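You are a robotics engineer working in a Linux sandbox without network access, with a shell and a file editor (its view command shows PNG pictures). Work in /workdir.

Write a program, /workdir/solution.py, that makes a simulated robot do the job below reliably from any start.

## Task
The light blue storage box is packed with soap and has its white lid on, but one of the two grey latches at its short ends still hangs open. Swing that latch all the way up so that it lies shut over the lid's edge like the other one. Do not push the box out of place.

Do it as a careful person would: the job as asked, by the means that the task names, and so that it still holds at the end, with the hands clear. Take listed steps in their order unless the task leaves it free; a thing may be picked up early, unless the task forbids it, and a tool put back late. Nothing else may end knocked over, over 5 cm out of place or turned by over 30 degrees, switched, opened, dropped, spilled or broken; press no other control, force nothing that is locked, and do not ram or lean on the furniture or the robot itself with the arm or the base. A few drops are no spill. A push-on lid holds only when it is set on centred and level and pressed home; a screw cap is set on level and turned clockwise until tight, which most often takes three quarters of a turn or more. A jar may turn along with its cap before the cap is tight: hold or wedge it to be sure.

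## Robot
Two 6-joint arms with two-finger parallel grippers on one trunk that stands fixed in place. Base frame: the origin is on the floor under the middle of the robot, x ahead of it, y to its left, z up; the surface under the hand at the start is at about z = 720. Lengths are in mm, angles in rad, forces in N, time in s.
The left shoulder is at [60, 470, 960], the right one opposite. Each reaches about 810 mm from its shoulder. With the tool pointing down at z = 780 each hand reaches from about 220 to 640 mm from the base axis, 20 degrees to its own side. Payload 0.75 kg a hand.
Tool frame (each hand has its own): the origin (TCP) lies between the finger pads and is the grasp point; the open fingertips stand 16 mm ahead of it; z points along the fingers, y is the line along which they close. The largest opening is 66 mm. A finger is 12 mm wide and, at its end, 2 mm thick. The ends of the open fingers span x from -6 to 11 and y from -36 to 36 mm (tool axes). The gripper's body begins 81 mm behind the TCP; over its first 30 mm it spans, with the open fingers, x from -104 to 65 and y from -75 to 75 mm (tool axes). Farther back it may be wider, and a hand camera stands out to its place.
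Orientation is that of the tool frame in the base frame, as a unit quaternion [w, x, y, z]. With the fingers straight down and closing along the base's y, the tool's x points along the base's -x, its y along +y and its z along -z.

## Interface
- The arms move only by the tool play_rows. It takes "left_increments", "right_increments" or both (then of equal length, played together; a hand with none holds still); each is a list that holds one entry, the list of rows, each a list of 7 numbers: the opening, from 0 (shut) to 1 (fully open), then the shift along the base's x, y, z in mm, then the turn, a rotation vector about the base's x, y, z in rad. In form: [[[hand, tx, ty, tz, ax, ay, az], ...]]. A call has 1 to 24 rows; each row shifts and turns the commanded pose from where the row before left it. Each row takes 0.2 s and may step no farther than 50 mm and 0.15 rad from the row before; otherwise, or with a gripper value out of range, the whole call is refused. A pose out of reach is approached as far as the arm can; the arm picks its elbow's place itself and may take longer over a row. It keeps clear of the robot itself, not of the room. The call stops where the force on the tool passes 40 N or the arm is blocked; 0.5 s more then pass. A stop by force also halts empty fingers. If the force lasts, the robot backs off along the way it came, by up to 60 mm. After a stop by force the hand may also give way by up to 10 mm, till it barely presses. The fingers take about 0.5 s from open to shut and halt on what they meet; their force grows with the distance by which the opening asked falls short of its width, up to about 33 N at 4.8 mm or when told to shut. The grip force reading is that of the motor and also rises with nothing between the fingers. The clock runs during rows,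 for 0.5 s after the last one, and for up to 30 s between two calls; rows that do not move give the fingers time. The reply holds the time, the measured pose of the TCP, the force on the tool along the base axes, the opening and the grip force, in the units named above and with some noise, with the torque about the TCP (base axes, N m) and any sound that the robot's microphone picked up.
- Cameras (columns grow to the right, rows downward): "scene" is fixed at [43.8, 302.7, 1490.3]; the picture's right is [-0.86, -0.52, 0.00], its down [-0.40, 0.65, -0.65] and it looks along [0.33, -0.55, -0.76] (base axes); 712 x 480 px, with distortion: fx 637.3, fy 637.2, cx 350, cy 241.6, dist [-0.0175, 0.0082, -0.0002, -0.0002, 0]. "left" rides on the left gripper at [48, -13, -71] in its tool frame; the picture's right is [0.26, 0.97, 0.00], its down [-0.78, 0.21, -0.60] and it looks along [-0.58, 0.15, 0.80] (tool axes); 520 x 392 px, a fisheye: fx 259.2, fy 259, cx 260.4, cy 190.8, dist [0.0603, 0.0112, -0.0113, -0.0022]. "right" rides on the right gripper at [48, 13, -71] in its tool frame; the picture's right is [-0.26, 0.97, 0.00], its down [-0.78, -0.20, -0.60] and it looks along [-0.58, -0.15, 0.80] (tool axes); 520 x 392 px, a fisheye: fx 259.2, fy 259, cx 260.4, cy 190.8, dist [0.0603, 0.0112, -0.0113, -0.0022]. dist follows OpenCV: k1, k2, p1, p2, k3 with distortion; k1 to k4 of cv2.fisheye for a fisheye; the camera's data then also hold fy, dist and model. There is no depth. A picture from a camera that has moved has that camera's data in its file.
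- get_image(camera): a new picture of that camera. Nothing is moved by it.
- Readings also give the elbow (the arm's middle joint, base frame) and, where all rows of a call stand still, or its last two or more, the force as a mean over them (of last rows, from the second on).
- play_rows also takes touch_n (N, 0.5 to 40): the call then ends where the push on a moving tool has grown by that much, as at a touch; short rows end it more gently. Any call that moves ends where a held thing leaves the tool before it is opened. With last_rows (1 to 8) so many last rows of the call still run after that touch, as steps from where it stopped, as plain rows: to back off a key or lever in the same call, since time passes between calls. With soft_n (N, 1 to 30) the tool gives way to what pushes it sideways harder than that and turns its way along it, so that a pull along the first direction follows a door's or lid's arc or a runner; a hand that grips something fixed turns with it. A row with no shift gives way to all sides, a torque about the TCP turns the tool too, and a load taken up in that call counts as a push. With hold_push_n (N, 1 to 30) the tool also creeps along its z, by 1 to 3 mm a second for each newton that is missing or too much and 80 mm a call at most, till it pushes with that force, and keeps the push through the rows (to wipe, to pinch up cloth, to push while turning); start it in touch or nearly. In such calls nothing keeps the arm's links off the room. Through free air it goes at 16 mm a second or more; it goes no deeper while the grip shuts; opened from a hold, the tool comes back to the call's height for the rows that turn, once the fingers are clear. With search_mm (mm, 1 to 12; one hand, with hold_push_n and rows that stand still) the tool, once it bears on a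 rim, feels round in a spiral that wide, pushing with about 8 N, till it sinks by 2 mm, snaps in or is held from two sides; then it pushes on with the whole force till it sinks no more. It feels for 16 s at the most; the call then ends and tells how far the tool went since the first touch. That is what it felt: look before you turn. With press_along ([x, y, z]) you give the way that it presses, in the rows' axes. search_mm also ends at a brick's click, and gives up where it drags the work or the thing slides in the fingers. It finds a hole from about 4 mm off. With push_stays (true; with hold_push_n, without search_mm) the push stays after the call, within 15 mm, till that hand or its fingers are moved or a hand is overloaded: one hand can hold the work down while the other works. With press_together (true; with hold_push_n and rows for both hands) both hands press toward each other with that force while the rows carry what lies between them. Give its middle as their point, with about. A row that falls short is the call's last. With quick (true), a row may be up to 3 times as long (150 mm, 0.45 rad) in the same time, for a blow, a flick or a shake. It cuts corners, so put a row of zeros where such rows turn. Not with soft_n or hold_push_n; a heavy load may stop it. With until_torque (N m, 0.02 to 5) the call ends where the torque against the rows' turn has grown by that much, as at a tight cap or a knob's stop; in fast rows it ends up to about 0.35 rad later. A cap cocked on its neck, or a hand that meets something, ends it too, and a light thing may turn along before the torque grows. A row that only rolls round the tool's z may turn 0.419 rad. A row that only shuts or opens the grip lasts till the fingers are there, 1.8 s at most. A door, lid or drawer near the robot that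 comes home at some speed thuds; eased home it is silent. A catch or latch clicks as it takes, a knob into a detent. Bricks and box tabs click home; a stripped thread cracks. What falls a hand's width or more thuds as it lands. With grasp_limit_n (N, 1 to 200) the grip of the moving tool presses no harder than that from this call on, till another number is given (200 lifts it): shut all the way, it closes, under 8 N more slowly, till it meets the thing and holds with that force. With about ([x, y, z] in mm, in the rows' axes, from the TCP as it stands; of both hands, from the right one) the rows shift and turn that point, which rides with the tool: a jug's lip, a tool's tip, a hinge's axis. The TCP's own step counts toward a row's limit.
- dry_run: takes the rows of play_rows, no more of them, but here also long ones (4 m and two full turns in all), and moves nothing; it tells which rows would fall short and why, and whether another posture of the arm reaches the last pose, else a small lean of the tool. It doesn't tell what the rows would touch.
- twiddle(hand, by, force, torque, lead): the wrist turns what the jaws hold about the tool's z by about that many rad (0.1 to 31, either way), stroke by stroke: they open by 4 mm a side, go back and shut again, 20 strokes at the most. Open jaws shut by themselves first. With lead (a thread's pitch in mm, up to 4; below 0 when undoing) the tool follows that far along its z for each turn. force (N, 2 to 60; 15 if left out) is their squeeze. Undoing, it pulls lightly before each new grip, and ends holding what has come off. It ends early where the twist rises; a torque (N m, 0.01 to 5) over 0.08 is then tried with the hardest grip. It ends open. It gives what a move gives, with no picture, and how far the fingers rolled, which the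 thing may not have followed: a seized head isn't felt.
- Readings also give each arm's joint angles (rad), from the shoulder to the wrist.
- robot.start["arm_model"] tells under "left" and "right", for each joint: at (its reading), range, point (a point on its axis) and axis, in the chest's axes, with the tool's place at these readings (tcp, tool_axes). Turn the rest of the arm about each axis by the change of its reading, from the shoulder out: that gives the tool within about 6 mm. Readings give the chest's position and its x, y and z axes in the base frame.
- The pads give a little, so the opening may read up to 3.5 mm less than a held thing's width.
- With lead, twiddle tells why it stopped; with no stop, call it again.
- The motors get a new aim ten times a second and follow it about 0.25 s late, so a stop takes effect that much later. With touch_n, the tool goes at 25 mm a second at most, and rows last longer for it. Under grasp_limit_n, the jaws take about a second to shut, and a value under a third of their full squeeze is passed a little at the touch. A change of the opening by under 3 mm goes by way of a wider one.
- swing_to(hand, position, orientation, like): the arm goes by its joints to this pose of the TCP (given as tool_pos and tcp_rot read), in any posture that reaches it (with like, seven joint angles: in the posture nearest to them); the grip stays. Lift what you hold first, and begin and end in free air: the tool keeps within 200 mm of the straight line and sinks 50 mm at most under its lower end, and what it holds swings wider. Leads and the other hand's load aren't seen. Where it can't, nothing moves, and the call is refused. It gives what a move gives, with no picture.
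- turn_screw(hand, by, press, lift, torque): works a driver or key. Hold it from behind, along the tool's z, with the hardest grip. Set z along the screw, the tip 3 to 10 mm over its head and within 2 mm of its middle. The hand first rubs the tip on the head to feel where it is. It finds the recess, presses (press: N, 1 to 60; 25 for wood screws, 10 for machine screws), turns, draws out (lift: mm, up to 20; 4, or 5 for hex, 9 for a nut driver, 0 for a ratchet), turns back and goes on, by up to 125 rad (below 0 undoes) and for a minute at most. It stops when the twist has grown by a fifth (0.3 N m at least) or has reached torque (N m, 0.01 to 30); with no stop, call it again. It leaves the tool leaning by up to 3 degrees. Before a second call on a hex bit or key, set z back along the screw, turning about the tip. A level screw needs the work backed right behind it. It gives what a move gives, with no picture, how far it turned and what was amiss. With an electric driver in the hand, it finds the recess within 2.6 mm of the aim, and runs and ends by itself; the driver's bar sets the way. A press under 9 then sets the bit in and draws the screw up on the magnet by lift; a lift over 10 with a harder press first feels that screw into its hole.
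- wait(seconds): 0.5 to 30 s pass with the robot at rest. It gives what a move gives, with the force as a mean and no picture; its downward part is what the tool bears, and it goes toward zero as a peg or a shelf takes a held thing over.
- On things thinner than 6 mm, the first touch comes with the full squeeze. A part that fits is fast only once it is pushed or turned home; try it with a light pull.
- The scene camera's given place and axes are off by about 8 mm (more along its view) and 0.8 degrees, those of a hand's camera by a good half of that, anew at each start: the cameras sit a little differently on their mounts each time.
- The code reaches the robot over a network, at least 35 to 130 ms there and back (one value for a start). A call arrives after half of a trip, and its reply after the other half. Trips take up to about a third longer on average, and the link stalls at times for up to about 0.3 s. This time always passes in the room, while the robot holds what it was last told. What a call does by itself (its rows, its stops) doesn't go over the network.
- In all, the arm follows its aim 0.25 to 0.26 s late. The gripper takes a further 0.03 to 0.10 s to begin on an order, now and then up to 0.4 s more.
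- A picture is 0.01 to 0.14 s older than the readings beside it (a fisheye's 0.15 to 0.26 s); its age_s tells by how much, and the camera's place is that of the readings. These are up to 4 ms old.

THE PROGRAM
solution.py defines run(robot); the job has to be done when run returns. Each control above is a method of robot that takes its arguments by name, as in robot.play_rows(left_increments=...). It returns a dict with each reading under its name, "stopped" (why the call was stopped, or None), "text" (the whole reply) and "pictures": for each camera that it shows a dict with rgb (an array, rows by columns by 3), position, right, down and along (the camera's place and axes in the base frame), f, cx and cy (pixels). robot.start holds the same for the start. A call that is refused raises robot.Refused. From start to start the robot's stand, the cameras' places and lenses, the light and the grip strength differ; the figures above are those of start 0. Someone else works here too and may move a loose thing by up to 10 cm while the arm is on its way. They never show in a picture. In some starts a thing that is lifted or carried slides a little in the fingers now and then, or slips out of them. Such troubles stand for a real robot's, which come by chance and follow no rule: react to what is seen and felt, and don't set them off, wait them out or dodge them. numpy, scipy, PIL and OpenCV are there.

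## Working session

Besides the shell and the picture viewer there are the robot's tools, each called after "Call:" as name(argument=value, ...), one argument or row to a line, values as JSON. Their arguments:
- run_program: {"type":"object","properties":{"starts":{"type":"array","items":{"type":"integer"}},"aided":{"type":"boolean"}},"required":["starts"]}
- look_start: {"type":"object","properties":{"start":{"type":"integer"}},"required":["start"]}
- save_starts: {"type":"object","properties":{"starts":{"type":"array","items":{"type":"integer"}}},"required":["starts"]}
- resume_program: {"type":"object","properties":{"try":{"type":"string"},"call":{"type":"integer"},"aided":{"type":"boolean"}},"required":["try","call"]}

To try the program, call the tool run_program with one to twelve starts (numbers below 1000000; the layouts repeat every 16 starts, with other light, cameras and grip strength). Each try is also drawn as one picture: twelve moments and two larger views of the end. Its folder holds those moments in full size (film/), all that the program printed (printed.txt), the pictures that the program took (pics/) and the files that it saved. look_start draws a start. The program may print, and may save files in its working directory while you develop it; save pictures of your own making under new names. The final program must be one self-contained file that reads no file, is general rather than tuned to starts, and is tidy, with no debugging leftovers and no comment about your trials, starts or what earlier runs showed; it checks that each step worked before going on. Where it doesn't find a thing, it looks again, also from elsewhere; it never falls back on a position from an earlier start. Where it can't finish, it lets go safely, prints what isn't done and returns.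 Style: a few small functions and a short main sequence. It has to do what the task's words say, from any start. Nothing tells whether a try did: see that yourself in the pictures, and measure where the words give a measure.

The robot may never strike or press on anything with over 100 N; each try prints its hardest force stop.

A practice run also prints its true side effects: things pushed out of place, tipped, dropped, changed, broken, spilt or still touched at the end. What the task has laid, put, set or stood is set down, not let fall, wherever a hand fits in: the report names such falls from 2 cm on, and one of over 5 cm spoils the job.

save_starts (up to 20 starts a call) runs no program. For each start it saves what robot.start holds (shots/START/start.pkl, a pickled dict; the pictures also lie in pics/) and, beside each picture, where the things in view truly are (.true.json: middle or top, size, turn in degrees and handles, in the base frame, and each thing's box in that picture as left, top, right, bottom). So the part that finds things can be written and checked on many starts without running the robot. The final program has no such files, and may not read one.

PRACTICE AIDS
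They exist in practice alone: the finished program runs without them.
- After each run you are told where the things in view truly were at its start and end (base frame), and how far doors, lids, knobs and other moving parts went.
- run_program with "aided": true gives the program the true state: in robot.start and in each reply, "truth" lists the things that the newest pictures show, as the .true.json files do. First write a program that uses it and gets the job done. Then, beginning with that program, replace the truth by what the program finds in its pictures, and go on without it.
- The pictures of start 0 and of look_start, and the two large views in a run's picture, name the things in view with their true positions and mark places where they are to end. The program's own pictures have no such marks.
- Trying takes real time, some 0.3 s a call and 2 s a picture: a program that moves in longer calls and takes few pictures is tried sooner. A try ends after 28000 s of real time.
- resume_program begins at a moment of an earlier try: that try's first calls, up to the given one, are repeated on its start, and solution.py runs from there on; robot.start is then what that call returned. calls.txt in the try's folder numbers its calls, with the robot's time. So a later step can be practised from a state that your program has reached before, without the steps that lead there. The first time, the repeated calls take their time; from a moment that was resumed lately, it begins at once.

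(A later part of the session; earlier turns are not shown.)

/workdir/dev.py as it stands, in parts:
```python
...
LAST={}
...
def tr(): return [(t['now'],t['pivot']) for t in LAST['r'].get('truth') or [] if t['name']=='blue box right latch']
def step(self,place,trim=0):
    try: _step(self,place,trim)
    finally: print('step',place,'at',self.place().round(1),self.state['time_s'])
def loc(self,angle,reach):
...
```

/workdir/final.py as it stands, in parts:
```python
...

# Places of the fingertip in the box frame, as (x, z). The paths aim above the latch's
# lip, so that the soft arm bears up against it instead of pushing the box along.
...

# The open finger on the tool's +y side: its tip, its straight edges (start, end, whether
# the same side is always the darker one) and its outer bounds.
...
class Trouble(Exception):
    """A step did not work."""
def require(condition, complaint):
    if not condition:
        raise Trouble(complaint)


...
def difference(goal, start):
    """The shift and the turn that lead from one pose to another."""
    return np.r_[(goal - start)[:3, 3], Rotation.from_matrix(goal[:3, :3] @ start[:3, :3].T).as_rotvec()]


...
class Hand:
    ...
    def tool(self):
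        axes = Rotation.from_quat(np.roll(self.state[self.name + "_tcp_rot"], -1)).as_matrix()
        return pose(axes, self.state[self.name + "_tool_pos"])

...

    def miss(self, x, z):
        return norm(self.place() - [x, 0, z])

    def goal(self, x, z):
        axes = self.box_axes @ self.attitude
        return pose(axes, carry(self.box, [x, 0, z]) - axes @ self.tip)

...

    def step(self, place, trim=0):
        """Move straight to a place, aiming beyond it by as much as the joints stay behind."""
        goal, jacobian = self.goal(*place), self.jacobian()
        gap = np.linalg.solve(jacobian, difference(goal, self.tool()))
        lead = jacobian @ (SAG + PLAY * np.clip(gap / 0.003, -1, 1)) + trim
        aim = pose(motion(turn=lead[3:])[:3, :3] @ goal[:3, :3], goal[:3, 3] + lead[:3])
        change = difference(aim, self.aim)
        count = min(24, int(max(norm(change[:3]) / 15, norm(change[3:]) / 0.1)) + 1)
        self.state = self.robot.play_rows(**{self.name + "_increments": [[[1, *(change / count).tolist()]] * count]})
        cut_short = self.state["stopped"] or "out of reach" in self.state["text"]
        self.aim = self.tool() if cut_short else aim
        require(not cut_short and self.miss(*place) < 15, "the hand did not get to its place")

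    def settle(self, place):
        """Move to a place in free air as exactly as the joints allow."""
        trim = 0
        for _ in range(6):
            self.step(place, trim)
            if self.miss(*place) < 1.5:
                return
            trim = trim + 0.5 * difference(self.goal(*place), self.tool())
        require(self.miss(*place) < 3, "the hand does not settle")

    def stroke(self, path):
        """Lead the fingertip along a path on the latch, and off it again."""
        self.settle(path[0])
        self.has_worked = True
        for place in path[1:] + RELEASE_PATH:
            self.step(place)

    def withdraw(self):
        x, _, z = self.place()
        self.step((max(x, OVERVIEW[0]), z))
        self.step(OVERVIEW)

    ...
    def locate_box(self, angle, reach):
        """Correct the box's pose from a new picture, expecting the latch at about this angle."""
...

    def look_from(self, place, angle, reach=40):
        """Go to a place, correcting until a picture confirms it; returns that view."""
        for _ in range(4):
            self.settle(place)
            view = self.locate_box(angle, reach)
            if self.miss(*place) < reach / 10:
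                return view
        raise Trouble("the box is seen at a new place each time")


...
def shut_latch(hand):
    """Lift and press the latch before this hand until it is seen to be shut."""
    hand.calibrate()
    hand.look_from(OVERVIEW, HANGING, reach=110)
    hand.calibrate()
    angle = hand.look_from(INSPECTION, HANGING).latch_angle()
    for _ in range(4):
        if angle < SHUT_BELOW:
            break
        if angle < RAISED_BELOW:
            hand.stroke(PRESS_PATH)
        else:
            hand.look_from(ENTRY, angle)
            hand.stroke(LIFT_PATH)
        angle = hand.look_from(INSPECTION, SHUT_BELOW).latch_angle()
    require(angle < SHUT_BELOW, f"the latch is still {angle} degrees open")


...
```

Call:
run_program(
  starts=[0,4,8],
  aided=true,
)

```text
start 0: the program ran to its end; ended at 80 s after 72 calls; force stops 0; side effects: none; picture: runs/016_start0/film.png
truly, at the start (base frame, mm): blue box right latch middle [331.0, -29.0, 831.0], turned to 168.0 degrees (shut 0.0, open 168.0); box lid middle [397.0, -170.0, 870.0], turned 115.0 degrees; lid carry handle middle [420.0, -159.0, 877.0], turned to -0.0 degrees (shut 0.0, open 90.0); storage box middle [397.0, -170.0, 795.0], turned 115.0 degrees; blue box left latch middle [466.0, -318.0, 860.0], turned to 0.0 degrees (shut 0.0, open 168.0); clear plastic bag middle [557.0, 178.0, 755.0]; soap pack middle [545.0, 5.0, 740.0], turned 80.0 degrees; bare soap bar middle [589.0, 166.0, 764.0], turned 160.0 degrees; bare soap bar middle [589.0, 165.0, 735.0], turned 159.0 degrees; soap pack middle [595.0, -53.0, 770.0], turned 68.0 degrees; soap pack middle [579.0, -142.0, 772.0], turned 160.0 degrees; soap pack middle [615.0, 39.0, 734.0], turned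 96.0 degrees; soap pack middle [555.0, -125.0, 737.0], turned 91.0 degrees; soap pack middle [300.0, 400.0, 736.0], turned 90.0 degrees; soap pack middle [571.0, -266.0, 742.0], turned 103.0 degrees; soap pack middle [624.0, -95.0, 734.0], turned 94.0 degrees
truly, at the end (base frame, mm): blue box right latch middle [329.0, -23.0, 860.0], turned to -0.0 degrees (shut 0.0, open 168.0); box lid middle [398.0, -171.0, 870.0], turned 115.0 degrees; lid carry handle middle [420.0, -160.0, 877.0], turned to -0.0 degrees (shut 0.0, open 90.0); storage box middle [398.0, -171.0, 795.0], turned 115.0 degrees; blue box left latch middle [467.0, -319.0, 860.0], turned to 0.0 degrees (shut 0.0, open 168.0); soap pack middle [545.0, 5.0, 740.0], turned 80.0 degrees; clear plastic bag middle [557.0, 178.0, 755.0]; bare soap bar middle [589.0, 166.0, 764.0], turned 160.0 degrees; soap pack middle [579.0, -142.0, 772.0], turned 160.0 degrees; soap pack middle [595.0, -53.0, 770.0], turned 68.0 degrees; soap pack middle [555.0, -125.0, 737.0], turned 91.0 degrees; bare soap bar middle [589.0, 165.0, 735.0], turned 159.0 degrees; soap pack middle [615.0, 39.0, 734.0], turned 96.0 degrees; soap pack middle [300.0, 400.0, 736.0], turned 90.0 degrees; soap pack middle [571.0, -266.0, 742.0], turned 103.0 degrees; soap pack middle [624.0, -95.0, 734.0], turned 94.0 degrees
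truly, parts that move: blue box right latch turns from 0 (shut) to 168 (open) degrees: 168 at the start, -0 to 168 on the way, -0 at the end; lid carry handle turns from 0 (shut) to 90 (open) degrees: -0 at the start, -0 to -0 on the way, -0 at the end; blue box left latch turns from 0 (shut) to 168 (open) degrees: 0 at the start, 0 to 0 on the way, 0 at the end
Trouble: the hand does not settle; ANGLE 168 [(168.0, [330.0, -27.0, 846.0])]; ANGLE 13 [(14.8, [330.0, -27.0, 846.0])]; ANGLE 0 [(-0.0, [331.0, -28.0, 846.0])]; The latch is shut.

start 4: the program ran to its end; ended at 72 s after 61 calls; force stops 0; side effects: none; picture: runs/016_start4/film.png
truly, at the start (base frame, mm): blue box right latch middle [431.0, -29.0, 831.0], turned to 168.0 degrees (shut 0.0, open 168.0); box lid middle [497.0, -170.0, 870.0], turned 115.0 degrees; lid carry handle middle [520.0, -159.0, 877.0], turned to -0.0 degrees (shut 0.0, open 90.0); storage box middle [497.0, -170.0, 795.0], turned 115.0 degrees; blue box left latch middle [566.0, -318.0, 860.0], turned to 0.0 degrees (shut 0.0, open 168.0); soap pack middle [400.0, 400.0, 736.0], turned 90.0 degrees; soap pack middle [645.0, 5.0, 740.0], turned 80.0 degrees; clear plastic bag middle [657.0, 178.0, 755.0]; bare soap bar middle [689.0, 166.0, 764.0], turned 160.0 degrees; bare soap bar middle [689.0, 165.0, 735.0], turned 159.0 degrees; soap pack middle [695.0, -53.0, 770.0], turned 67.0 degrees; soap pack middle [715.0, 39.0, 734.0], turned 96.0 degrees; soap pack middle [679.0, -142.0, 772.0], turned 160.0 degrees
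truly, at the end (base frame, mm): blue box right latch middle [430.0, -24.0, 860.0], turned to -0.0 degrees (shut 0.0, open 168.0); box lid middle [498.0, -172.0, 870.0], turned 115.0 degrees; lid carry handle middle [521.0, -161.0, 877.0], turned to -0.0 degrees (shut 0.0, open 90.0); storage box middle [498.0, -172.0, 795.0], turned 115.0 degrees; soap pack middle [645.0, 5.0, 740.0], turned 80.0 degrees; blue box left latch middle [567.0, -320.0, 860.0], turned to 0.0 degrees (shut 0.0, open 168.0); clear plastic bag middle [657.0, 178.0, 755.0]; bare soap bar middle [689.0, 166.0, 764.0], turned 160.0 degrees; soap pack middle [695.0, -53.0, 770.0], turned 67.0 degrees; bare soap bar middle [689.0, 165.0, 735.0], turned 159.0 degrees; soap pack middle [655.0, -125.0, 737.0], turned 91.0 degrees; soap pack middle [715.0, 39.0, 734.0], turned 96.0 degrees; soap pack middle [679.0, -142.0, 772.0], turned 160.0 degrees; soap pack middle [400.0, 400.0, 736.0], turned 90.0 degrees; soap pack middle [724.0, -95.0, 734.0], turned 94.0 degrees
truly, parts that move: blue box right latch turns from 0 (shut) to 168 (open) degrees: 168 at the start, -0 to 168 on the way, -0 at the end; lid carry handle turns from 0 (shut) to 90 (open) degrees: -0 at the start, -0 to -0 on the way, -0 at the end; blue box left latch turns from 0 (shut) to 168 (open) degrees: 0 at the start, 0 to 0 on the way, 0 at the end
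ANGLE 168 [(168.0, [430.0, -27.0, 846.0])]; ANGLE 13 [(16.7, [430.0, -27.0, 846.0])]; ANGLE 0 [(-0.0, [432.0, -28.0, 846.0])]; The latch is shut.

start 8: the program ran to its end; ended at 81 s after 71 calls; force stops 0; side effects: none; picture: runs/016_start8/film.png
truly, at the start (base frame, mm): blue box right latch middle [381.0, -29.0, 831.0], turned to 168.0 degrees (shut 0.0, open 168.0); box lid middle [447.0, -170.0, 870.0], turned 115.0 degrees; lid carry handle middle [470.0, -159.0, 877.0], turned to -0.0 degrees (shut 0.0, open 90.0); storage box middle [447.0, -170.0, 795.0], turned 115.0 degrees; blue box left latch middle [516.0, -318.0, 860.0], turned to 0.0 degrees (shut 0.0, open 168.0); soap pack middle [629.0, -142.0, 772.0], turned 160.0 degrees; soap pack middle [605.0, -125.0, 737.0], turned 91.0 degrees; soap pack middle [645.0, -53.0, 770.0], turned 67.0 degrees; soap pack middle [595.0, 5.0, 740.0], turned 80.0 degrees; soap pack middle [621.0, -267.0, 742.0], turned 103.0 degrees
truly, at the end (base frame, mm): blue box right latch middle [379.0, -24.0, 860.0], turned to -0.0 degrees (shut 0.0, open 168.0); box lid middle [448.0, -172.0, 870.0], turned 115.0 degrees; lid carry handle middle [470.0, -161.0, 877.0], turned to -0.0 degrees (shut 0.0, open 90.0); storage box middle [448.0, -172.0, 795.0], turned 115.0 degrees; blue box left latch middle [517.0, -320.0, 860.0], turned to 0.0 degrees (shut 0.0, open 168.0); soap pack middle [595.0, 5.0, 740.0], turned 80.0 degrees; clear plastic bag middle [607.0, 178.0, 755.0]; bare soap bar middle [639.0, 166.0, 764.0], turned 160.0 degrees; soap pack middle [645.0, -53.0, 770.0], turned 67.0 degrees; bare soap bar middle [639.0, 165.0, 735.0], turned 159.0 degrees; soap pack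 middle [605.0, -125.0, 737.0], turned 91.0 degrees; soap pack middle [665.0, 39.0, 734.0], turned 96.0 degrees; soap pack middle [629.0, -142.0, 772.0], turned 160.0 degrees; soap pack middle [350.0, 400.0, 736.0], turned 90.0 degrees; soap pack middle [674.0, -95.0, 734.0], turned 94.0 degrees; soap pack middle [621.0, -267.0, 742.0], turned 103.0 degrees
truly, parts that move: blue box right latch turns from 0 (shut) to 168 (open) degrees: 168 at the start, -0 to 168 on the way, -0 at the end; lid carry handle turns from 0 (shut) to 90 (open) degrees: -0 at the start, -0 to -0 on the way, -0 at the end; blue box left latch turns from 0 (shut) to 168 (open) degrees: 0 at the start, 0 to 0 on the way, 0 at the end
ANGLE 168 [(168.0, [380.0, -27.0, 846.0])]; ANGLE 11 [(15.6, [380.0, -27.0, 846.0])]; ANGLE 1 [(-0.0, [381.0, -28.0, 846.0])]; The latch is shut.
```

```bash
cd /workdir && for s in 0 8; do echo == $s; tr -s ' ' < runs/016_start$s/dev.txt; done
```

```text
== 0
fingers [ 46.8 -7.2 -70.5] 0.80
step (90, 85) at [89.3 0.8 90.4] 7.1
step (90, 85) at [90.1 -0.7 83.5] 8.1
step (90, 85) at [91. -0.6 87.3] 9.1
step (90, 85) at [90.3 1.1 82.5] 10.0
step (90, 85) at [89.9 0.3 88.2] 11.0
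step (90, 85) at [90.2 0.9 81.5] 11.9
step (np.float64(90.16002565444275), np.float64(81.53990678182245)) at [89.7 1.1 82.1] 12.7
step (90, 85) at [89.9 -0.6 89.7] 13.7
Trouble: the hand does not settle
fingers [ 46.8 -7.2 -70.6] 0.81
step (90, 85) at [89.6 0.2 90.1] 18.5
step (90, 85) at [90.2 0.3 81.5] 19.6
step (90, 85) at [89.8 -0. 90.3] 20.6
step (90, 85) at [90.1 0.9 84.2] 21.5
locate [97.1 6.8 75.2] change [ 7.1 5.9 -9. ] q 0.85 n 147 rough 168 [(168.0, [330.0, -27.0, 846.0])]
step (90, 85) at [90.2 -0.2 84. ] 25.5
locate [89.3 0.1 84.4] change [-1. 0.3 0.3] q 0.87 n 151 rough 168 [(168.0, [330.0, -27.0, 846.0])]
fingers [ 46.8 -7.3 -70.6] 0.81
step (45, -5) at [45.8 -0. -4.6] 32.3
locate [45.4 -0.1 -6.1] change [-0.4 -0. -1.5] q 0.80 n 257 rough 168 [(168.0, [330.0, -27.0, 846.0])]
ANGLE 168 [(168.0, [330.0, -27.0, 846.0])]
step (30, -32) at [ 29.9 -0.1 -32.4] 37.2
locate [ 29.7 -0.6 -32.7] change [-0.3 -0.5 -0.3] q 0.73 n 332 rough 168 [(168.0, [330.0, -27.0, 846.0])]
step (15, -32) at [ 15.9 -1.3 -33.4] 42.1
step (15, -32) at [ 14.4 0.1 -32.5] 43.3
step (0, -32) at [ 0.4 -0.7 -33.2] 44.2
step (-18, -32) at [-17.5 -0.2 -33.8] 45.2
step (-18, -27) at [-19.1 -0.2 -27.6] 46.2
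step (-18, -21) at [-16.6 -0.5 -28.1] 46.9
step (-9, -22) at [ -8.5 -0.8 -28.9] 47.7
step (-2, -21) at [ -1.3 -1.1 -27.3] 48.5
step (5, -18) at [ 5.3 -0.4 -22.5] 49.4
step (11, -14) at [ 8.4 0.1 -13.1] 50.1
step (16, -9) at [13.7 0.2 -6.6] 50.9
step (19, -3) at [17.5 0.5 -1.2] 51.6
step (20, 3) at [18.3 0.5 5. ] 52.4
step (19, 9) at [17.8 0.3 9.6] 53.1
step (17, 14) at [17.8 0.3 13.6] 53.9
step (14.5, 17) at [14.5 0.1 16.1] 54.7
step (20, 11) at [20.4 -0.7 11.8] 55.8
step (40, 8) at [39.1 -0.4 12.7] 56.9
step (45, -5) at [45. 0.5 -3.8] 58.1
locate [45.3 0.9 -3.7] change [0.2 0.4 0.2] q 0.86 n 148 rough 12 [(14.8, [330.0, -27.0, 846.0])]
ANGLE 13 [(14.8, [330.0, -27.0, 846.0])]
step (25, 13) at [22.3 -0.4 13.5] 62.6
step (25, 13) at [24.1 0.1 14.8] 63.3
step (25, 13) at [26.3 0.3 12.2] 64.3
step (25, 13) at [25.2 0.1 12.3] 65.2
step (16, 14) at [15.6 -0.5 13. ] 66.0
step (15, 20) at [14.6 1. 18. ] 67.0
step (14, 25) at [14.9 0.8 18.1] 67.8
step (12, 25) at [13.8 1.1 19.6] 68.5
step (10, 25) at [10.6 0.9 22.9] 69.3
step (8, 25) at [10.1 0.8 22.7] 70.3
step (6.5, 25) at [ 8.3 0.7 22.4] 71.0
step (20, 11) at [19.6 -0.4 10.4] 72.0
step (40, 8) at [37.4 -0.3 11.6] 72.9
step (45, -5) at [44.5 0.3 -5.5] 74.1
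locate [46.9 0.6 -6.9] change [ 2.4 0.3 -1.4] q 0.86 n 153 rough 0 [(-0.0, [331.0, -28.0, 846.0])]
ANGLE 0 [(-0.0, [331.0, -28.0, 846.0])]
step (90, np.float64(-6.923628015644759)) at [86.7 -0.8 -0.8] 78.0
step (90, 85) at [88.3 0.8 87.6] 79.8
The latch is shut.
== 8
fingers [ 57.1 -20. -74.5] 0.78
step (90, 85) at [90.2 0.9 85.3] 7.5
locate [63.1 22.5 81.9] change [-27.1 21.6 -3.4] q 0.85 n 120 rough 168 [(168.0, [380.0, -27.0, 846.0])]
step (90, 85) at [88.5 1.1 90.8] 11.3
step (90, 85) at [91. -0.4 81.9] 12.3
step (90, 85) at [88.9 0.9 89.6] 13.5
step (90, 85) at [90.6 -0.1 82.1] 14.5
step (90, 85) at [90. -0.7 86.9] 15.5
step (90, 85) at [89.8 1.2 82.6] 16.5
locate [90.8 1.7 82.4] change [ 1. 0.5 -0.1] q 0.86 n 153 rough 168 [(168.0, [380.0, -27.0, 846.0])]
fingers [ 57.1 -20. -74.6] 0.78
step (45, -5) at [45.4 0.4 -3.4] 23.7
step (45, -5) at [44.2 0.9 -6.5] 24.5
step (45, -5) at [43.8 -1.4 -3.2] 25.5
step (45, -5) at [45.8 1.2 -5.4] 26.3
step (45, -5) at [44.2 -0.6 -4.4] 27.1
locate [45.2 -0.6 -4.5] change [ 1. 0. -0.1] q 0.82 n 260 rough 168 [(168.0, [380.0, -27.0, 846.0])]
ANGLE 168 [(168.0, [380.0, -27.0, 846.0])]
step (30, -32) at [ 30.1 -0.1 -32.3] 31.4
locate [ 29.4 -0.9 -32.4] change [-0.7 -0.9 -0.1] q 0.81 n 283 rough 168 [(168.0, [380.0, -27.0, 846.0])]
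step (15, -32) at [ 16. -0.2 -32.7] 36.2
step (0, -32) at [ 0.6 -1.5 -32.8] 37.0
step (-18, -32) at [-17.6 0.4 -32.9] 38.0
step (-18, -27) at [-18. -0.4 -28.2] 39.0
step (-18, -21) at [-16.9 -0.2 -27.6] 39.8
step (-9, -22) at [ -7.8 -0.3 -28.8] 40.6
step (-2, -21) at [ -1.1 -0.4 -28. ] 41.5
step (5, -18) at [ 6.3 -0.6 -24.3] 42.3
step (11, -14) at [ 10.6 0. -15.1] 43.1
step (16, -9) at [15.1 0.4 -8.9] 43.9
step (19, -3) at [18.2 0.4 -1.6] 44.7
step (20, 3) at [19.5 0.2 4. ] 45.5
step (19, 9) at [19.2 -0.3 8.9] 46.3
step (17, 14) at [16. -0.2 15.2] 47.1
step (14.5, 17) at [14.2 -0.7 16.7] 47.9
step (20, 11) at [20.8 0.9 10.5] 49.1
step (40, 8) at [39.4 0.1 11.2] 50.1
step (45, -5) at [45.2 0.5 -5.7] 51.3
locate [45.7 2.2 -4.9] change [0.5 1.6 0.8] q 0.80 n 159 rough 4 [(15.6, [380.0, -27.0, 846.0])]
ANGLE 11 [(15.6, [380.0, -27.0, 846.0])]
step (25, 13) at [23. 0.7 14.1] 56.0
step (25, 13) at [26.3 0.4 10.8] 56.8
step (25, 13) at [24.7 0. 12.8] 57.6
step (16, 14) at [15.6 0. 14. ] 58.6
step (15, 20) at [15. -0.8 18.8] 59.6
step (14, 25) at [15.3 -0.7 18.9] 60.4
step (12, 25) at [13.1 -0.5 21.4] 61.2
step (10, 25) at [10.9 -0.1 23.5] 62.2
step (8, 25) at [ 9.3 -0.5 23.3] 63.0
step (6.5, 25) at [ 8.2 -0.9 23.3] 63.8
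step (20, 11) at [20.3 -0.5 9.8] 64.9
step (40, 8) at [39.3 0.3 10.4] 65.9
step (45, -5) at [45.6 -0.3 -5.8] 67.1
locate [48.2 -1.2 -8.3] change [ 2.5 -0.9 -2.5] q 0.80 n 163 rough 12 [(-0.0, [381.0, -28.0, 846.0])]
step (45, -5) at [43.4 -0.1 -2.4] 71.2
step (45, -5) at [45.9 1.1 -7.1] 72.1
step (45, -5) at [44.1 -0.4 -3.2] 73.1
step (45, -5) at [46.1 0.6 -6.1] 74.1
step (45, -5) at [44.9 -0.2 -6.1] 75.1
locate [44.3 -0.4 -5.9] change [-0.6 -0.2 0.2] q 0.79 n 164 rough 12 [(-0.0, [381.0, -28.0, 846.0])]
ANGLE 1 [(-0.0, [381.0, -28.0, 846.0])]
step (90, np.float64(-5.928017279353355)) at [88.5 -0.2 -0.1] 79.4
step (90, 85) at [89.6 -0.4 85.6] 81.2
The latch is shut.
```

```bash
cd /workdir && python - <<'EOF'
s=open('final.py').read()
a=s.index('# Places of the fingertip'); b=s.index('# The open finger on')
s=s[:a]+'''# Places of the fingertip in the box frame, as (x, z). A run-in leads under the latch's lip. The
# path then aims above the lip, so that the soft arm bears up against it and spares the box.
OVERVIEW, INSPECTION, ENTRY = (90, 85), (45, -5), (32, -31)
LIFT_RUN_IN = [(26, -31), (20, -31), (13, -31), (0, -31), (-18, -31)]
LIFT_PATH = [(-18, -27), (-18, -21), (-9, -22), (-2, -21), (5, -18), (11, -14),
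             (16, -9), (19, -3), (20, 3), (19, 9), (17, 14), (14.5, 17)]
PRESS_RUN_IN = [(38, 11), (31, 11), (24, 11), (16, 12)]
PRESS_PATH = [(15, 20), (14, 25), (12, 25), (10, 25), (8, 25), (6.5, 25)]
RELEASE_PATH = [(20, 11), (40, 8)]

'''+s[b:]
a=s.index('    def settle('); b=s.index('    def withdraw(')
s=s[:a]+'''    def stroke(self, run_in, path):
        """Slide under the lip, making up for each miss in the next step; then work the latch and let go."""
        self.step(run_in[0])
        trim = np.zeros(6)
        for place in run_in[1:]:
            self.step(place, trim, tolerance=5)
            trim += difference(self.goal(*place), self.tool()) / 2
        self.has_worked = True
        for place in path + RELEASE_PATH:
            self.step(place)

'''+s[b:]
s=s.replace('def step(self, place, trim=0):','def step(self, place, trim=0, tolerance=15):')
s=s.replace('''        require(not cut_short and self.miss(*place) < 15, "the hand did not get to its place")''','''        require(not cut_short and norm(self.place()[::2] - place) < tolerance, "the hand did not get to its place")''')
s=s.replace('''    def miss(self, x, z):
        return norm(self.place() - [x, 0, z])

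''','')
a=s.index('    def look_from('); b=s.index('        raise Trouble("the box is seen at')
s=s[:a]+'''    def look_from(self, place, angle, reach=40):
        """The view from a place, taken anew until it shows the box where it is expected."""
        for _ in range(4):
            self.step(place)
            expected = self.place()
            view = self.locate_box(angle, reach)
            if norm(self.place() - expected) < reach / 8:
                return view
'''+s[b:]
s=s.replace('hand.stroke(PRESS_PATH)','hand.stroke(PRESS_RUN_IN, PRESS_PATH)').replace('hand.stroke(LIFT_PATH)','hand.stroke(LIFT_RUN_IN, LIFT_PATH)')
open('final.py','w').write(s)
d=open('dev.py').read()
d=d.replace('''def step(self,place,trim=0):
    try: _step(self,place,trim)
    finally: print('step',place,'at',self.place().round(1),self.state['time_s'])''','''def step(self,place,*a,**k):
    try: _step(self,place,*a,**k)
    finally: LAST['r']=self.state; print('step',np.round(place,1).tolist(),'at',self.place().round(1).tolist(),tr())''')
open('dev.py','w').write(d)
EOF
cat final.py dev.py > solution.py; python -c "import solution"
```

```text
(no output)
```

Call:
run_program(
  starts=[2,3,6,7,10,11,12,13],
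  aided=true,
)

```text
start 2: the program ran to its end; ended at 61 s after 57 calls; force stops 0; side effects: none; picture: runs/017_start2/film.png
truly, at the start (base frame, mm): blue box right latch middle [381.0, -29.0, 831.0], turned to 168.0 degrees (shut 0.0, open 168.0); box lid middle [447.0, -170.0, 870.0], turned 115.0 degrees; lid carry handle middle [470.0, -159.0, 877.0], turned to -0.0 degrees (shut 0.0, open 90.0); storage box middle [447.0, -170.0, 795.0], turned 115.0 degrees; soap pack middle [350.0, 400.0, 736.0], turned 90.0 degrees; blue box left latch middle [516.0, -318.0, 860.0], turned to 0.0 degrees (shut 0.0, open 168.0); clear plastic bag middle [607.0, 178.0, 755.0]; bare soap bar middle [639.0, 166.0, 764.0], turned 160.0 degrees; soap pack middle [595.0, 5.0, 740.0], turned 80.0 degrees; bare soap bar middle [639.0, 165.0, 735.0], turned 159.0 degrees; soap pack middle [645.0, -53.0, 770.0], turned 67.0 degrees
truly, at the end (base frame, mm): blue box right latch middle [378.0, -23.0, 860.0], turned to -0.0 degrees (shut 0.0, open 168.0); lid carry handle middle [470.0, -160.0, 877.0], turned to -0.0 degrees (shut 0.0, open 90.0); box lid middle [447.0, -171.0, 870.0], turned 115.0 degrees; storage box middle [447.0, -171.0, 795.0], turned 115.0 degrees; soap pack middle [595.0, 5.0, 740.0], turned 80.0 degrees; clear plastic bag middle [607.0, 178.0, 755.0]; bare soap bar middle [639.0, 166.0, 764.0], turned 160.0 degrees; soap pack middle [645.0, -53.0, 770.0], turned 67.0 degrees; bare soap bar middle [639.0, 165.0, 735.0], turned 159.0 degrees; blue box left latch middle [516.0, -319.0, 860.0], turned to 0.0 degrees (shut 0.0, open 168.0); soap pack middle [605.0, -125.0, 737.0], turned 91.0 degrees; soap pack middle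 [665.0, 39.0, 734.0], turned 96.0 degrees; soap pack middle [629.0, -142.0, 772.0], turned 160.0 degrees; soap pack middle [350.0, 400.0, 736.0], turned 90.0 degrees; soap pack middle [674.0, -95.0, 734.0], turned 94.0 degrees
truly, parts that move: blue box right latch turns from 0 (shut) to 168 (open) degrees: 168 at the start, -0 to 168 on the way, -0 at the end; lid carry handle turns from 0 (shut) to 90 (open) degrees: -0 at the start, -0 to -0 on the way, -0 at the end; blue box left latch turns from 0 (shut) to 168 (open) degrees: 0 at the start, 0 to 0 on the way, 0 at the end
ANGLE 168 [(168.0, [380.0, -27.0, 846.0])]; ANGLE 12 [(15.7, [380.0, -27.0, 846.0])]; ANGLE 0 [(-0.0, [380.0, -28.0, 846.0])]; The latch is shut.

start 3: the program ran to its end; ended at 61 s after 57 calls; force stops 0; side effects: none; picture: runs/017_start3/film.png
truly, at the start (base frame, mm): blue box right latch middle [331.0, -29.0, 831.0], turned to 168.0 degrees (shut 0.0, open 168.0); box lid middle [397.0, -170.0, 870.0], turned 115.0 degrees; lid carry handle middle [420.0, -159.0, 877.0], turned to -0.0 degrees (shut 0.0, open 90.0); storage box middle [397.0, -170.0, 795.0], turned 115.0 degrees; blue box left latch middle [466.0, -318.0, 860.0], turned to 0.0 degrees (shut 0.0, open 168.0); clear plastic bag middle [557.0, 178.0, 755.0]; bare soap bar middle [589.0, 166.0, 764.0], turned 160.0 degrees; soap pack middle [300.0, 400.0, 736.0], turned 90.0 degrees; soap pack middle [545.0, 5.0, 740.0], turned 80.0 degrees; soap pack middle [579.0, -142.0, 772.0], turned 160.0 degrees; bare soap bar middle [589.0, 165.0, 735.0], turned 159.0 degrees; soap pack middle [595.0, -53.0, 770.0], turned 67.0 degrees; soap pack middle [571.0, -267.0, 742.0], turned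 103.0 degrees; soap pack middle [615.0, 39.0, 734.0], turned 96.0 degrees
truly, at the end (base frame, mm): blue box right latch middle [329.0, -24.0, 860.0], turned to -0.0 degrees (shut 0.0, open 168.0); box lid middle [398.0, -172.0, 870.0], turned 115.0 degrees; lid carry handle middle [420.0, -161.0, 877.0], turned to -0.0 degrees (shut 0.0, open 90.0); storage box middle [398.0, -172.0, 795.0], turned 115.0 degrees; blue box left latch middle [467.0, -320.0, 860.0], turned to 0.0 degrees (shut 0.0, open 168.0); soap pack middle [545.0, 5.0, 740.0], turned 80.0 degrees; clear plastic bag middle [557.0, 178.0, 755.0]; bare soap bar middle [589.0, 166.0, 764.0], turned 160.0 degrees; soap pack middle [595.0, -53.0, 770.0], turned 67.0 degrees; bare soap bar middle [589.0, 165.0, 735.0], turned 159.0 degrees; soap pack middle [555.0, -125.0, 737.0], turned 91.0 degrees; soap pack middle [615.0, 39.0, 734.0], turned 96.0 degrees; soap pack middle [579.0, -142.0, 772.0], turned 160.0 degrees; soap pack middle [300.0, 400.0, 736.0], turned 90.0 degrees; soap pack middle [624.0, -95.0, 734.0], turned 94.0 degrees; soap pack middle [571.0, -267.0, 742.0], turned 103.0 degrees
truly, parts that move: blue box right latch turns from 0 (shut) to 168 (open) degrees: 168 at the start, 0 to 168 on the way, -0 at the end; lid carry handle turns from 0 (shut) to 90 (open) degrees: -0 at the start, -0 to -0 on the way, -0 at the end; blue box left latch turns from 0 (shut) to 168 (open) degrees: 0 at the start, 0 to 0 on the way, 0 at the end
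ANGLE 168 [(168.0, [330.0, -27.0, 846.0])]; ANGLE 11 [(16.0, [330.0, -26.0, 846.0])]; ANGLE 0 [(-0.0, [331.0, -29.0, 846.0])]; The latch is shut.

start 6: the program ran to its end; ended at 61 s after 57 calls; force stops 0; side effects: none; picture: runs/017_start6/film.png
truly, at the start (base frame, mm): blue box right latch middle [331.0, -29.0, 831.0], turned to 168.0 degrees (shut 0.0, open 168.0); box lid middle [397.0, -170.0, 870.0], turned 115.0 degrees; lid carry handle middle [420.0, -159.0, 877.0], turned to -0.0 degrees (shut 0.0, open 90.0); storage box middle [397.0, -170.0, 795.0], turned 115.0 degrees; clear plastic bag middle [557.0, 178.0, 755.0]; soap pack middle [545.0, 5.0, 740.0], turned 80.0 degrees; bare soap bar middle [589.0, 166.0, 764.0], turned 160.0 degrees; blue box left latch middle [466.0, -318.0, 860.0], turned to 0.0 degrees (shut 0.0, open 168.0); bare soap bar middle [589.0, 165.0, 735.0], turned 159.0 degrees; soap pack middle [595.0, -53.0, 770.0], turned 67.0 degrees; soap pack middle [615.0, 39.0, 734.0], turned 96.0 degrees; soap pack middle [300.0, 400.0, 736.0], turned 90.0 degrees; soap pack middle [579.0, -142.0, 772.0], turned 160.0 degrees; soap pack middle [624.0, -95.0, 734.0], turned 94.0 degrees
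truly, at the end (base frame, mm): blue box right latch middle [330.0, -22.0, 860.0], turned to 0.0 degrees (shut 0.0, open 168.0); box lid middle [398.0, -170.0, 870.0], turned 115.0 degrees; lid carry handle middle [420.0, -160.0, 877.0], turned to -0.0 degrees (shut 0.0, open 90.0); storage box middle [398.0, -170.0, 795.0], turned 115.0 degrees; soap pack middle [545.0, 5.0, 740.0], turned 80.0 degrees; clear plastic bag middle [557.0, 178.0, 755.0]; blue box left latch middle [466.0, -319.0, 860.0], turned to 0.0 degrees (shut 0.0, open 168.0); bare soap bar middle [589.0, 166.0, 764.0], turned 160.0 degrees; soap pack middle [595.0, -53.0, 770.0], turned 67.0 degrees; bare soap bar middle [589.0, 165.0, 735.0], turned 159.0 degrees; soap pack middle [555.0, -125.0, 737.0], turned 91.0 degrees; soap pack middle [615.0, 39.0, 734.0], turned 96.0 degrees; soap pack middle [579.0, -142.0, 772.0], turned 160.0 degrees; soap pack middle [300.0, 400.0, 736.0], turned 90.0 degrees; soap pack middle [624.0, -95.0, 734.0], turned 94.0 degrees
truly, parts that move: blue box right latch turns from 0 (shut) to 168 (open) degrees: 168 at the start, -0 to 168 on the way, 0 at the end; lid carry handle turns from 0 (shut) to 90 (open) degrees: -0 at the start, -0 to -0 on the way, -0 at the end; blue box left latch turns from 0 (shut) to 168 (open) degrees: 0 at the start, 0 to 0 on the way, 0 at the end
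ANGLE 168 [(168.0, [330.0, -27.0, 846.0])]; ANGLE 12 [(15.7, [330.0, -26.0, 846.0])]; ANGLE 0 [(0.0, [332.0, -27.0, 846.0])]; The latch is shut.

start 7: the program ran to its end; ended at 61 s after 57 calls; force stops 0; side effects: none; picture: runs/017_start7/film.png
truly, at the start (base frame, mm): blue box right latch middle [431.0, -29.0, 831.0], turned to 168.0 degrees (shut 0.0, open 168.0); box lid middle [497.0, -170.0, 870.0], turned 115.0 degrees; lid carry handle middle [520.0, -159.0, 877.0], turned to -0.0 degrees (shut 0.0, open 90.0); soap pack middle [400.0, 400.0, 736.0], turned 90.0 degrees; storage box middle [497.0, -170.0, 795.0], turned 115.0 degrees; clear plastic bag middle [657.0, 178.0, 755.0]; bare soap bar middle [689.0, 166.0, 764.0], turned 160.0 degrees; blue box left latch middle [566.0, -318.0, 860.0], turned to 0.0 degrees (shut 0.0, open 168.0); soap pack middle [645.0, 5.0, 740.0], turned 80.0 degrees; bare soap bar middle [689.0, 165.0, 735.0], turned 159.0 degrees; soap pack middle [715.0, 39.0, 734.0], turned 96.0 degrees; soap pack middle [695.0, -53.0, 770.0], turned 67.0 degrees
truly, at the end (base frame, mm): blue box right latch middle [431.0, -24.0, 860.0], turned to -0.0 degrees (shut 0.0, open 168.0); lid carry handle middle [521.0, -161.0, 877.0], turned to -0.0 degrees (shut 0.0, open 90.0); box lid middle [499.0, -172.0, 870.0], turned 115.0 degrees; storage box middle [499.0, -172.0, 795.0], turned 115.0 degrees; soap pack middle [645.0, 5.0, 740.0], turned 80.0 degrees; clear plastic bag middle [657.0, 178.0, 755.0]; bare soap bar middle [689.0, 166.0, 764.0], turned 160.0 degrees; blue box left latch middle [567.0, -320.0, 860.0], turned to 0.0 degrees (shut 0.0, open 168.0); soap pack middle [695.0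, -53.0, 770.0], turned 67.0 degrees; bare soap bar middle [689.0, 165.0, 735.0], turned 159.0 degrees; soap pack middle [655.0, -125.0, 737.0], turned 91.0 degrees; soap pack middle [715.0, 39.0, 734.0], turned 96.0 degrees; soap pack middle [679.0, -142.0, 772.0], turned 160.0 degrees; soap pack middle [400.0, 400.0, 736.0], turned 90.0 degrees; soap pack middle [724.0, -95.0, 734.0], turned 94.0 degrees
truly, parts that move: blue box right latch turns from 0 (shut) to 168 (open) degrees: 168 at the start, -0 to 168 on the way, -0 at the end; lid carry handle turns from 0 (shut) to 90 (open) degrees: -0 at the start, -0 to -0 on the way, -0 at the end; blue box left latch turns from 0 (shut) to 168 (open) degrees: 0 at the start, 0 to 0 on the way, 0 at the end
ANGLE 168 [(168.0, [430.0, -27.0, 846.0])]; ANGLE 13 [(15.9, [430.0, -27.0, 846.0])]; ANGLE -1 [(-0.0, [433.0, -28.0, 846.0])]; The latch is shut.

start 10: the program ran to its end; ended at 62 s after 57 calls; force stops 0; side effects: none; picture: runs/017_start10/film.png
truly, at the start (base frame, mm): blue box right latch middle [431.0, -29.0, 831.0], turned to 168.0 degrees (shut 0.0, open 168.0); box lid middle [497.0, -170.0, 870.0], turned 115.0 degrees; lid carry handle middle [520.0, -159.0, 877.0], turned to -0.0 degrees (shut 0.0, open 90.0); storage box middle [497.0, -170.0, 795.0], turned 115.0 degrees; blue box left latch middle [566.0, -318.0, 860.0], turned to 0.0 degrees (shut 0.0, open 168.0)
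truly, at the end (base frame, mm): blue box right latch middle [428.0, -21.0, 860.0], turned to 0.0 degrees (shut 0.0, open 168.0); lid carry handle middle [519.0, -158.0, 877.0], turned to -0.0 degrees (shut 0.0, open 90.0); box lid middle [497.0, -169.0, 870.0], turned 115.0 degrees; storage box middle [497.0, -169.0, 795.0], turned 115.0 degrees; soap pack middle [645.0, 5.0, 740.0], turned 80.0 degrees; clear plastic bag middle [657.0, 178.0, 755.0]; bare soap bar middle [689.0, 166.0, 764.0], turned 160.0 degrees; blue box left latch middle [566.0, -317.0, 860.0], turned to 0.0 degrees (shut 0.0, open 168.0); soap pack middle [695.0, -53.0, 770.0], turned 67.0 degrees; bare soap bar middle [689.0, 165.0, 735.0], turned 159.0 degrees; soap pack middle [655.0, -125.0, 737.0], turned 91.0 degrees; soap pack middle [715.0, 39.0, 734.0], turned 96.0 degrees; soap pack middle [679.0, -142.0, 772.0], turned 160.0 degrees; soap pack middle [400.0, 400.0, 736.0], turned 90.0 degrees; soap pack middle [724.0, -95.0, 734.0], turned 94.0 degrees
truly, parts that move: blue box right latch turns from 0 (shut) to 168 (open) degrees: 168 at the start, 0 to 168 on the way, 0 at the end; lid carry handle turns from 0 (shut) to 90 (open) degrees: -0 at the start, -0 to -0 on the way, -0 at the end; blue box left latch turns from 0 (shut) to 168 (open) degrees: 0 at the start, 0 to 0 on the way, 0 at the end
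ANGLE 168 [(168.0, [430.0, -27.0, 846.0])]; ANGLE 12 [(15.5, [430.0, -26.0, 846.0])]; ANGLE -2 [(0.0, [430.0, -26.0, 846.0])]; The latch is shut.

start 11: the program ran to its end; ended at 65 s after 57 calls; force stops 0; side effects: none; picture: runs/017_start11/film.png
truly, at the start (base frame, mm): blue box right latch middle [381.0, -29.0, 831.0], turned to 168.0 degrees (shut 0.0, open 168.0); box lid middle [447.0, -170.0, 870.0], turned 115.0 degrees; lid carry handle middle [470.0, -159.0, 877.0], turned to -0.0 degrees (shut 0.0, open 90.0); storage box middle [447.0, -170.0, 795.0], turned 115.0 degrees; blue box left latch middle [516.0, -318.0, 860.0], turned to 0.0 degrees (shut 0.0, open 168.0); soap pack middle [595.0, 5.0, 740.0], turned 80.0 degrees; clear plastic bag middle [607.0, 178.0, 755.0]; bare soap bar middle [639.0, 166.0, 764.0], turned 160.0 degrees; soap pack middle [350.0, 400.0, 736.0], turned 90.0 degrees; bare soap bar middle [639.0, 165.0, 735.0], turned 159.0 degrees; soap pack middle [645.0, -53.0, 770.0], turned 68.0 degrees; soap pack middle [665.0, 39.0, 734.0], turned 96.0 degrees; soap pack middle [605.0, -125.0, 737.0], turned 91.0 degrees; soap pack middle [629.0, -142.0, 772.0], turned 160.0 degrees
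truly, at the end (base frame, mm): blue box right latch middle [379.0, -22.0, 860.0], turned to -0.0 degrees (shut 0.0, open 168.0); box lid middle [447.0, -170.0, 870.0], turned 115.0 degrees; lid carry handle middle [470.0, -159.0, 877.0], turned to -0.0 degrees (shut 0.0, open 90.0); storage box middle [447.0, -170.0, 795.0], turned 115.0 degrees; soap pack middle [595.0, 5.0, 740.0], turned 80.0 degrees; blue box left latch middle [516.0, -318.0, 860.0], turned to 0.0 degrees (shut 0.0, open 168.0); clear plastic bag middle [607.0, 178.0, 755.0]; bare soap bar middle [639.0, 166.0, 764.0], turned 160.0 degrees; soap pack middle [645.0, -53.0, 770.0], turned 68.0 degrees; bare soap bar middle [639.0, 165.0, 735.0], turned 159.0 degrees; soap pack middle [605.0, -125.0, 737.0], turned 91.0 degrees; soap pack middle [665.0, 39.0, 734.0], turned 96.0 degrees; soap pack middle [629.0, -142.0, 772.0], turned 160.0 degrees; soap pack middle [350.0, 400.0, 736.0], turned 90.0 degrees; soap pack middle [674.0, -95.0, 734.0], turned 94.0 degrees
truly, parts that move: blue box right latch turns from 0 (shut) to 168 (open) degrees: 168 at the start, -0 to 168 on the way, -0 at the end; lid carry handle turns from 0 (shut) to 90 (open) degrees: -0 at the start, -0 to -0 on the way, -0 at the end; blue box left latch turns from 0 (shut) to 168 (open) degrees: 0 at the start, 0 to 0 on the way, 0 at the end
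ANGLE 168 [(168.0, [380.0, -27.0, 846.0])]; ANGLE 12 [(15.6, [380.0, -27.0, 846.0])]; ANGLE -1 [(-0.0, [381.0, -27.0, 846.0])]; The latch is shut.

start 12: the program ran to its end; ended at 62 s after 57 calls; force stops 0; side effects: none; picture: runs/017_start12/film.png
truly, at the start (base frame, mm): blue box right latch middle [331.0, -29.0, 831.0], turned to 168.0 degrees (shut 0.0, open 168.0); box lid middle [397.0, -170.0, 870.0], turned 115.0 degrees; lid carry handle middle [420.0, -159.0, 877.0], turned to -0.0 degrees (shut 0.0, open 90.0); blue box left latch middle [466.0, -318.0, 860.0], turned to 0.0 degrees (shut 0.0, open 168.0); storage box middle [397.0, -170.0, 795.0], turned 115.0 degrees; soap pack middle [579.0, -142.0, 772.0], turned 160.0 degrees; soap pack middle [571.0, -267.0, 742.0], turned 103.0 degrees; soap pack middle [555.0, -125.0, 737.0], turned 91.0 degrees; soap pack middle [595.0, -53.0, 770.0], turned 67.0 degrees; soap pack middle [652.0, -212.0, 737.0], turned 114.0 degrees; soap pack middle [624.0, -95.0, 734.0], turned 94.0 degrees; soap pack middle [300.0, -490.0, 735.0], turned 90.0 degrees; soap pack middle [545.0, 5.0, 740.0], turned 80.0 degrees; soap pack middle [717.0, -133.0, 737.0], turned -89.0 degrees; clear plastic bag middle [557.0, 178.0, 755.0]; bare soap bar middle [589.0, 166.0, 764.0], turned 160.0 degrees
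truly, at the end (base frame, mm): blue box right latch middle [328.0, -23.0, 860.0], turned to -0.0 degrees (shut 0.0, open 168.0); box lid middle [397.0, -170.0, 870.0], turned 115.0 degrees; lid carry handle middle [420.0, -160.0, 877.0], turned to -0.0 degrees (shut 0.0, open 90.0); blue box left latch middle [466.0, -318.0, 860.0], turned to 0.0 degrees (shut 0.0, open 168.0); storage box middle [397.0, -170.0, 795.0], turned 115.0 degrees; soap pack middle [579.0, -142.0, 772.0], turned 160.0 degrees; soap pack middle [571.0, -267.0, 742.0], turned 103.0 degrees; soap pack middle [555.0, -125.0, 737.0], turned 91.0 degrees; soap pack middle [545.0, 5.0, 740.0], turned 80.0 degrees; soap pack middle [595.0, -53.0, 770.0], turned 67.0 degrees; soap pack middle [652.0, -212.0, 737.0], turned 114.0 degrees; clear plastic bag middle [557.0, 178.0, 755.0]; bare soap bar middle [589.0, 166.0, 764.0], turned 160.0 degrees; soap pack middle [624.0, -95.0, 734.0], turned 94.0 degrees; soap pack middle [300.0, -490.0, 735.0], turned 90.0 degrees; bare soap bar middle [589.0, 165.0, 735.0], turned 159.0 degrees
truly, parts that move: blue box right latch turns from 0 (shut) to 168 (open) degrees: 168 at the start, -0 to 168 on the way, -0 at the end; lid carry handle turns from 0 (shut) to 90 (open) degrees: -0 at the start, -0 to -0 on the way, -0 at the end; blue box left latch turns from 0 (shut) to 168 (open) degrees: 0 at the start, 0 to 0 on the way, 0 at the end
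ANGLE 168 [(168.0, [330.0, -27.0, 846.0])]; ANGLE 12 [(15.4, [330.0, -27.0, 846.0])]; ANGLE 0 [(-0.0, [331.0, -27.0, 846.0])]; The latch is shut.

start 13: the program ran to its end; ended at 82 s after 72 calls; force stops 0; side effects: none; picture: runs/017_start13/film.png
truly, at the start (base frame, mm): blue box right latch middle [431.0, -29.0, 831.0], turned to 168.0 degrees (shut 0.0, open 168.0); box lid middle [497.0, -170.0, 870.0], turned 115.0 degrees; lid carry handle middle [520.0, -159.0, 877.0], turned to -0.0 degrees (shut 0.0, open 90.0); storage box middle [497.0, -170.0, 795.0], turned 115.0 degrees; blue box left latch middle [566.0, -318.0, 860.0], turned to 0.0 degrees (shut 0.0, open 168.0)
truly, at the end (base frame, mm): blue box right latch middle [430.0, -23.0, 860.0], turned to 0.0 degrees (shut 0.0, open 168.0); lid carry handle middle [521.0, -161.0, 877.0], turned to -0.0 degrees (shut 0.0, open 90.0); box lid middle [498.0, -172.0, 870.0], turned 115.0 degrees; storage box middle [498.0, -172.0, 795.0], turned 115.0 degrees; soap pack middle [645.0, 5.0, 740.0], turned 80.0 degrees; clear plastic bag middle [657.0, 178.0, 755.0]; bare soap bar middle [689.0, 166.0, 764.0], turned 160.0 degrees; soap pack middle [695.0, -53.0, 770.0], turned 67.0 degrees; bare soap bar middle [689.0, 165.0, 735.0], turned 159.0 degrees; soap pack middle [655.0, -125.0, 737.0], turned 91.0 degrees; soap pack middle [715.0, 39.0, 734.0], turned 96.0 degrees; soap pack middle [679.0, -142.0, 772.0], turned 160.0 degrees; soap pack middle [400.0, 400.0, 736.0], turned 90.0 degrees; blue box left latch middle [567.0, -320.0, 860.0], turned to 0.0 degrees (shut 0.0, open 168.0); soap pack middle [724.0, -95.0, 734.0], turned 94.0 degrees
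truly, parts that move: blue box right latch turns from 0 (shut) to 168 (open) degrees: 168 at the start, -0 to 168 on the way, 0 at the end; lid carry handle turns from 0 (shut) to 90 (open) degrees: -0 at the start, -0 to -0 on the way, -0 at the end; blue box left latch turns from 0 (shut) to 168 (open) degrees: 0 at the start, 0 to 0 on the way, 0 at the end
ANGLE 168 [(168.0, [430.0, -27.0, 846.0])]; ANGLE 13 [(15.8, [430.0, -27.0, 846.0])]; ANGLE 6 [(5.7, [432.0, -28.0, 846.0])]; ANGLE -1 [(0.0, [433.0, -28.0, 846.0])]; The latch is shut.
```

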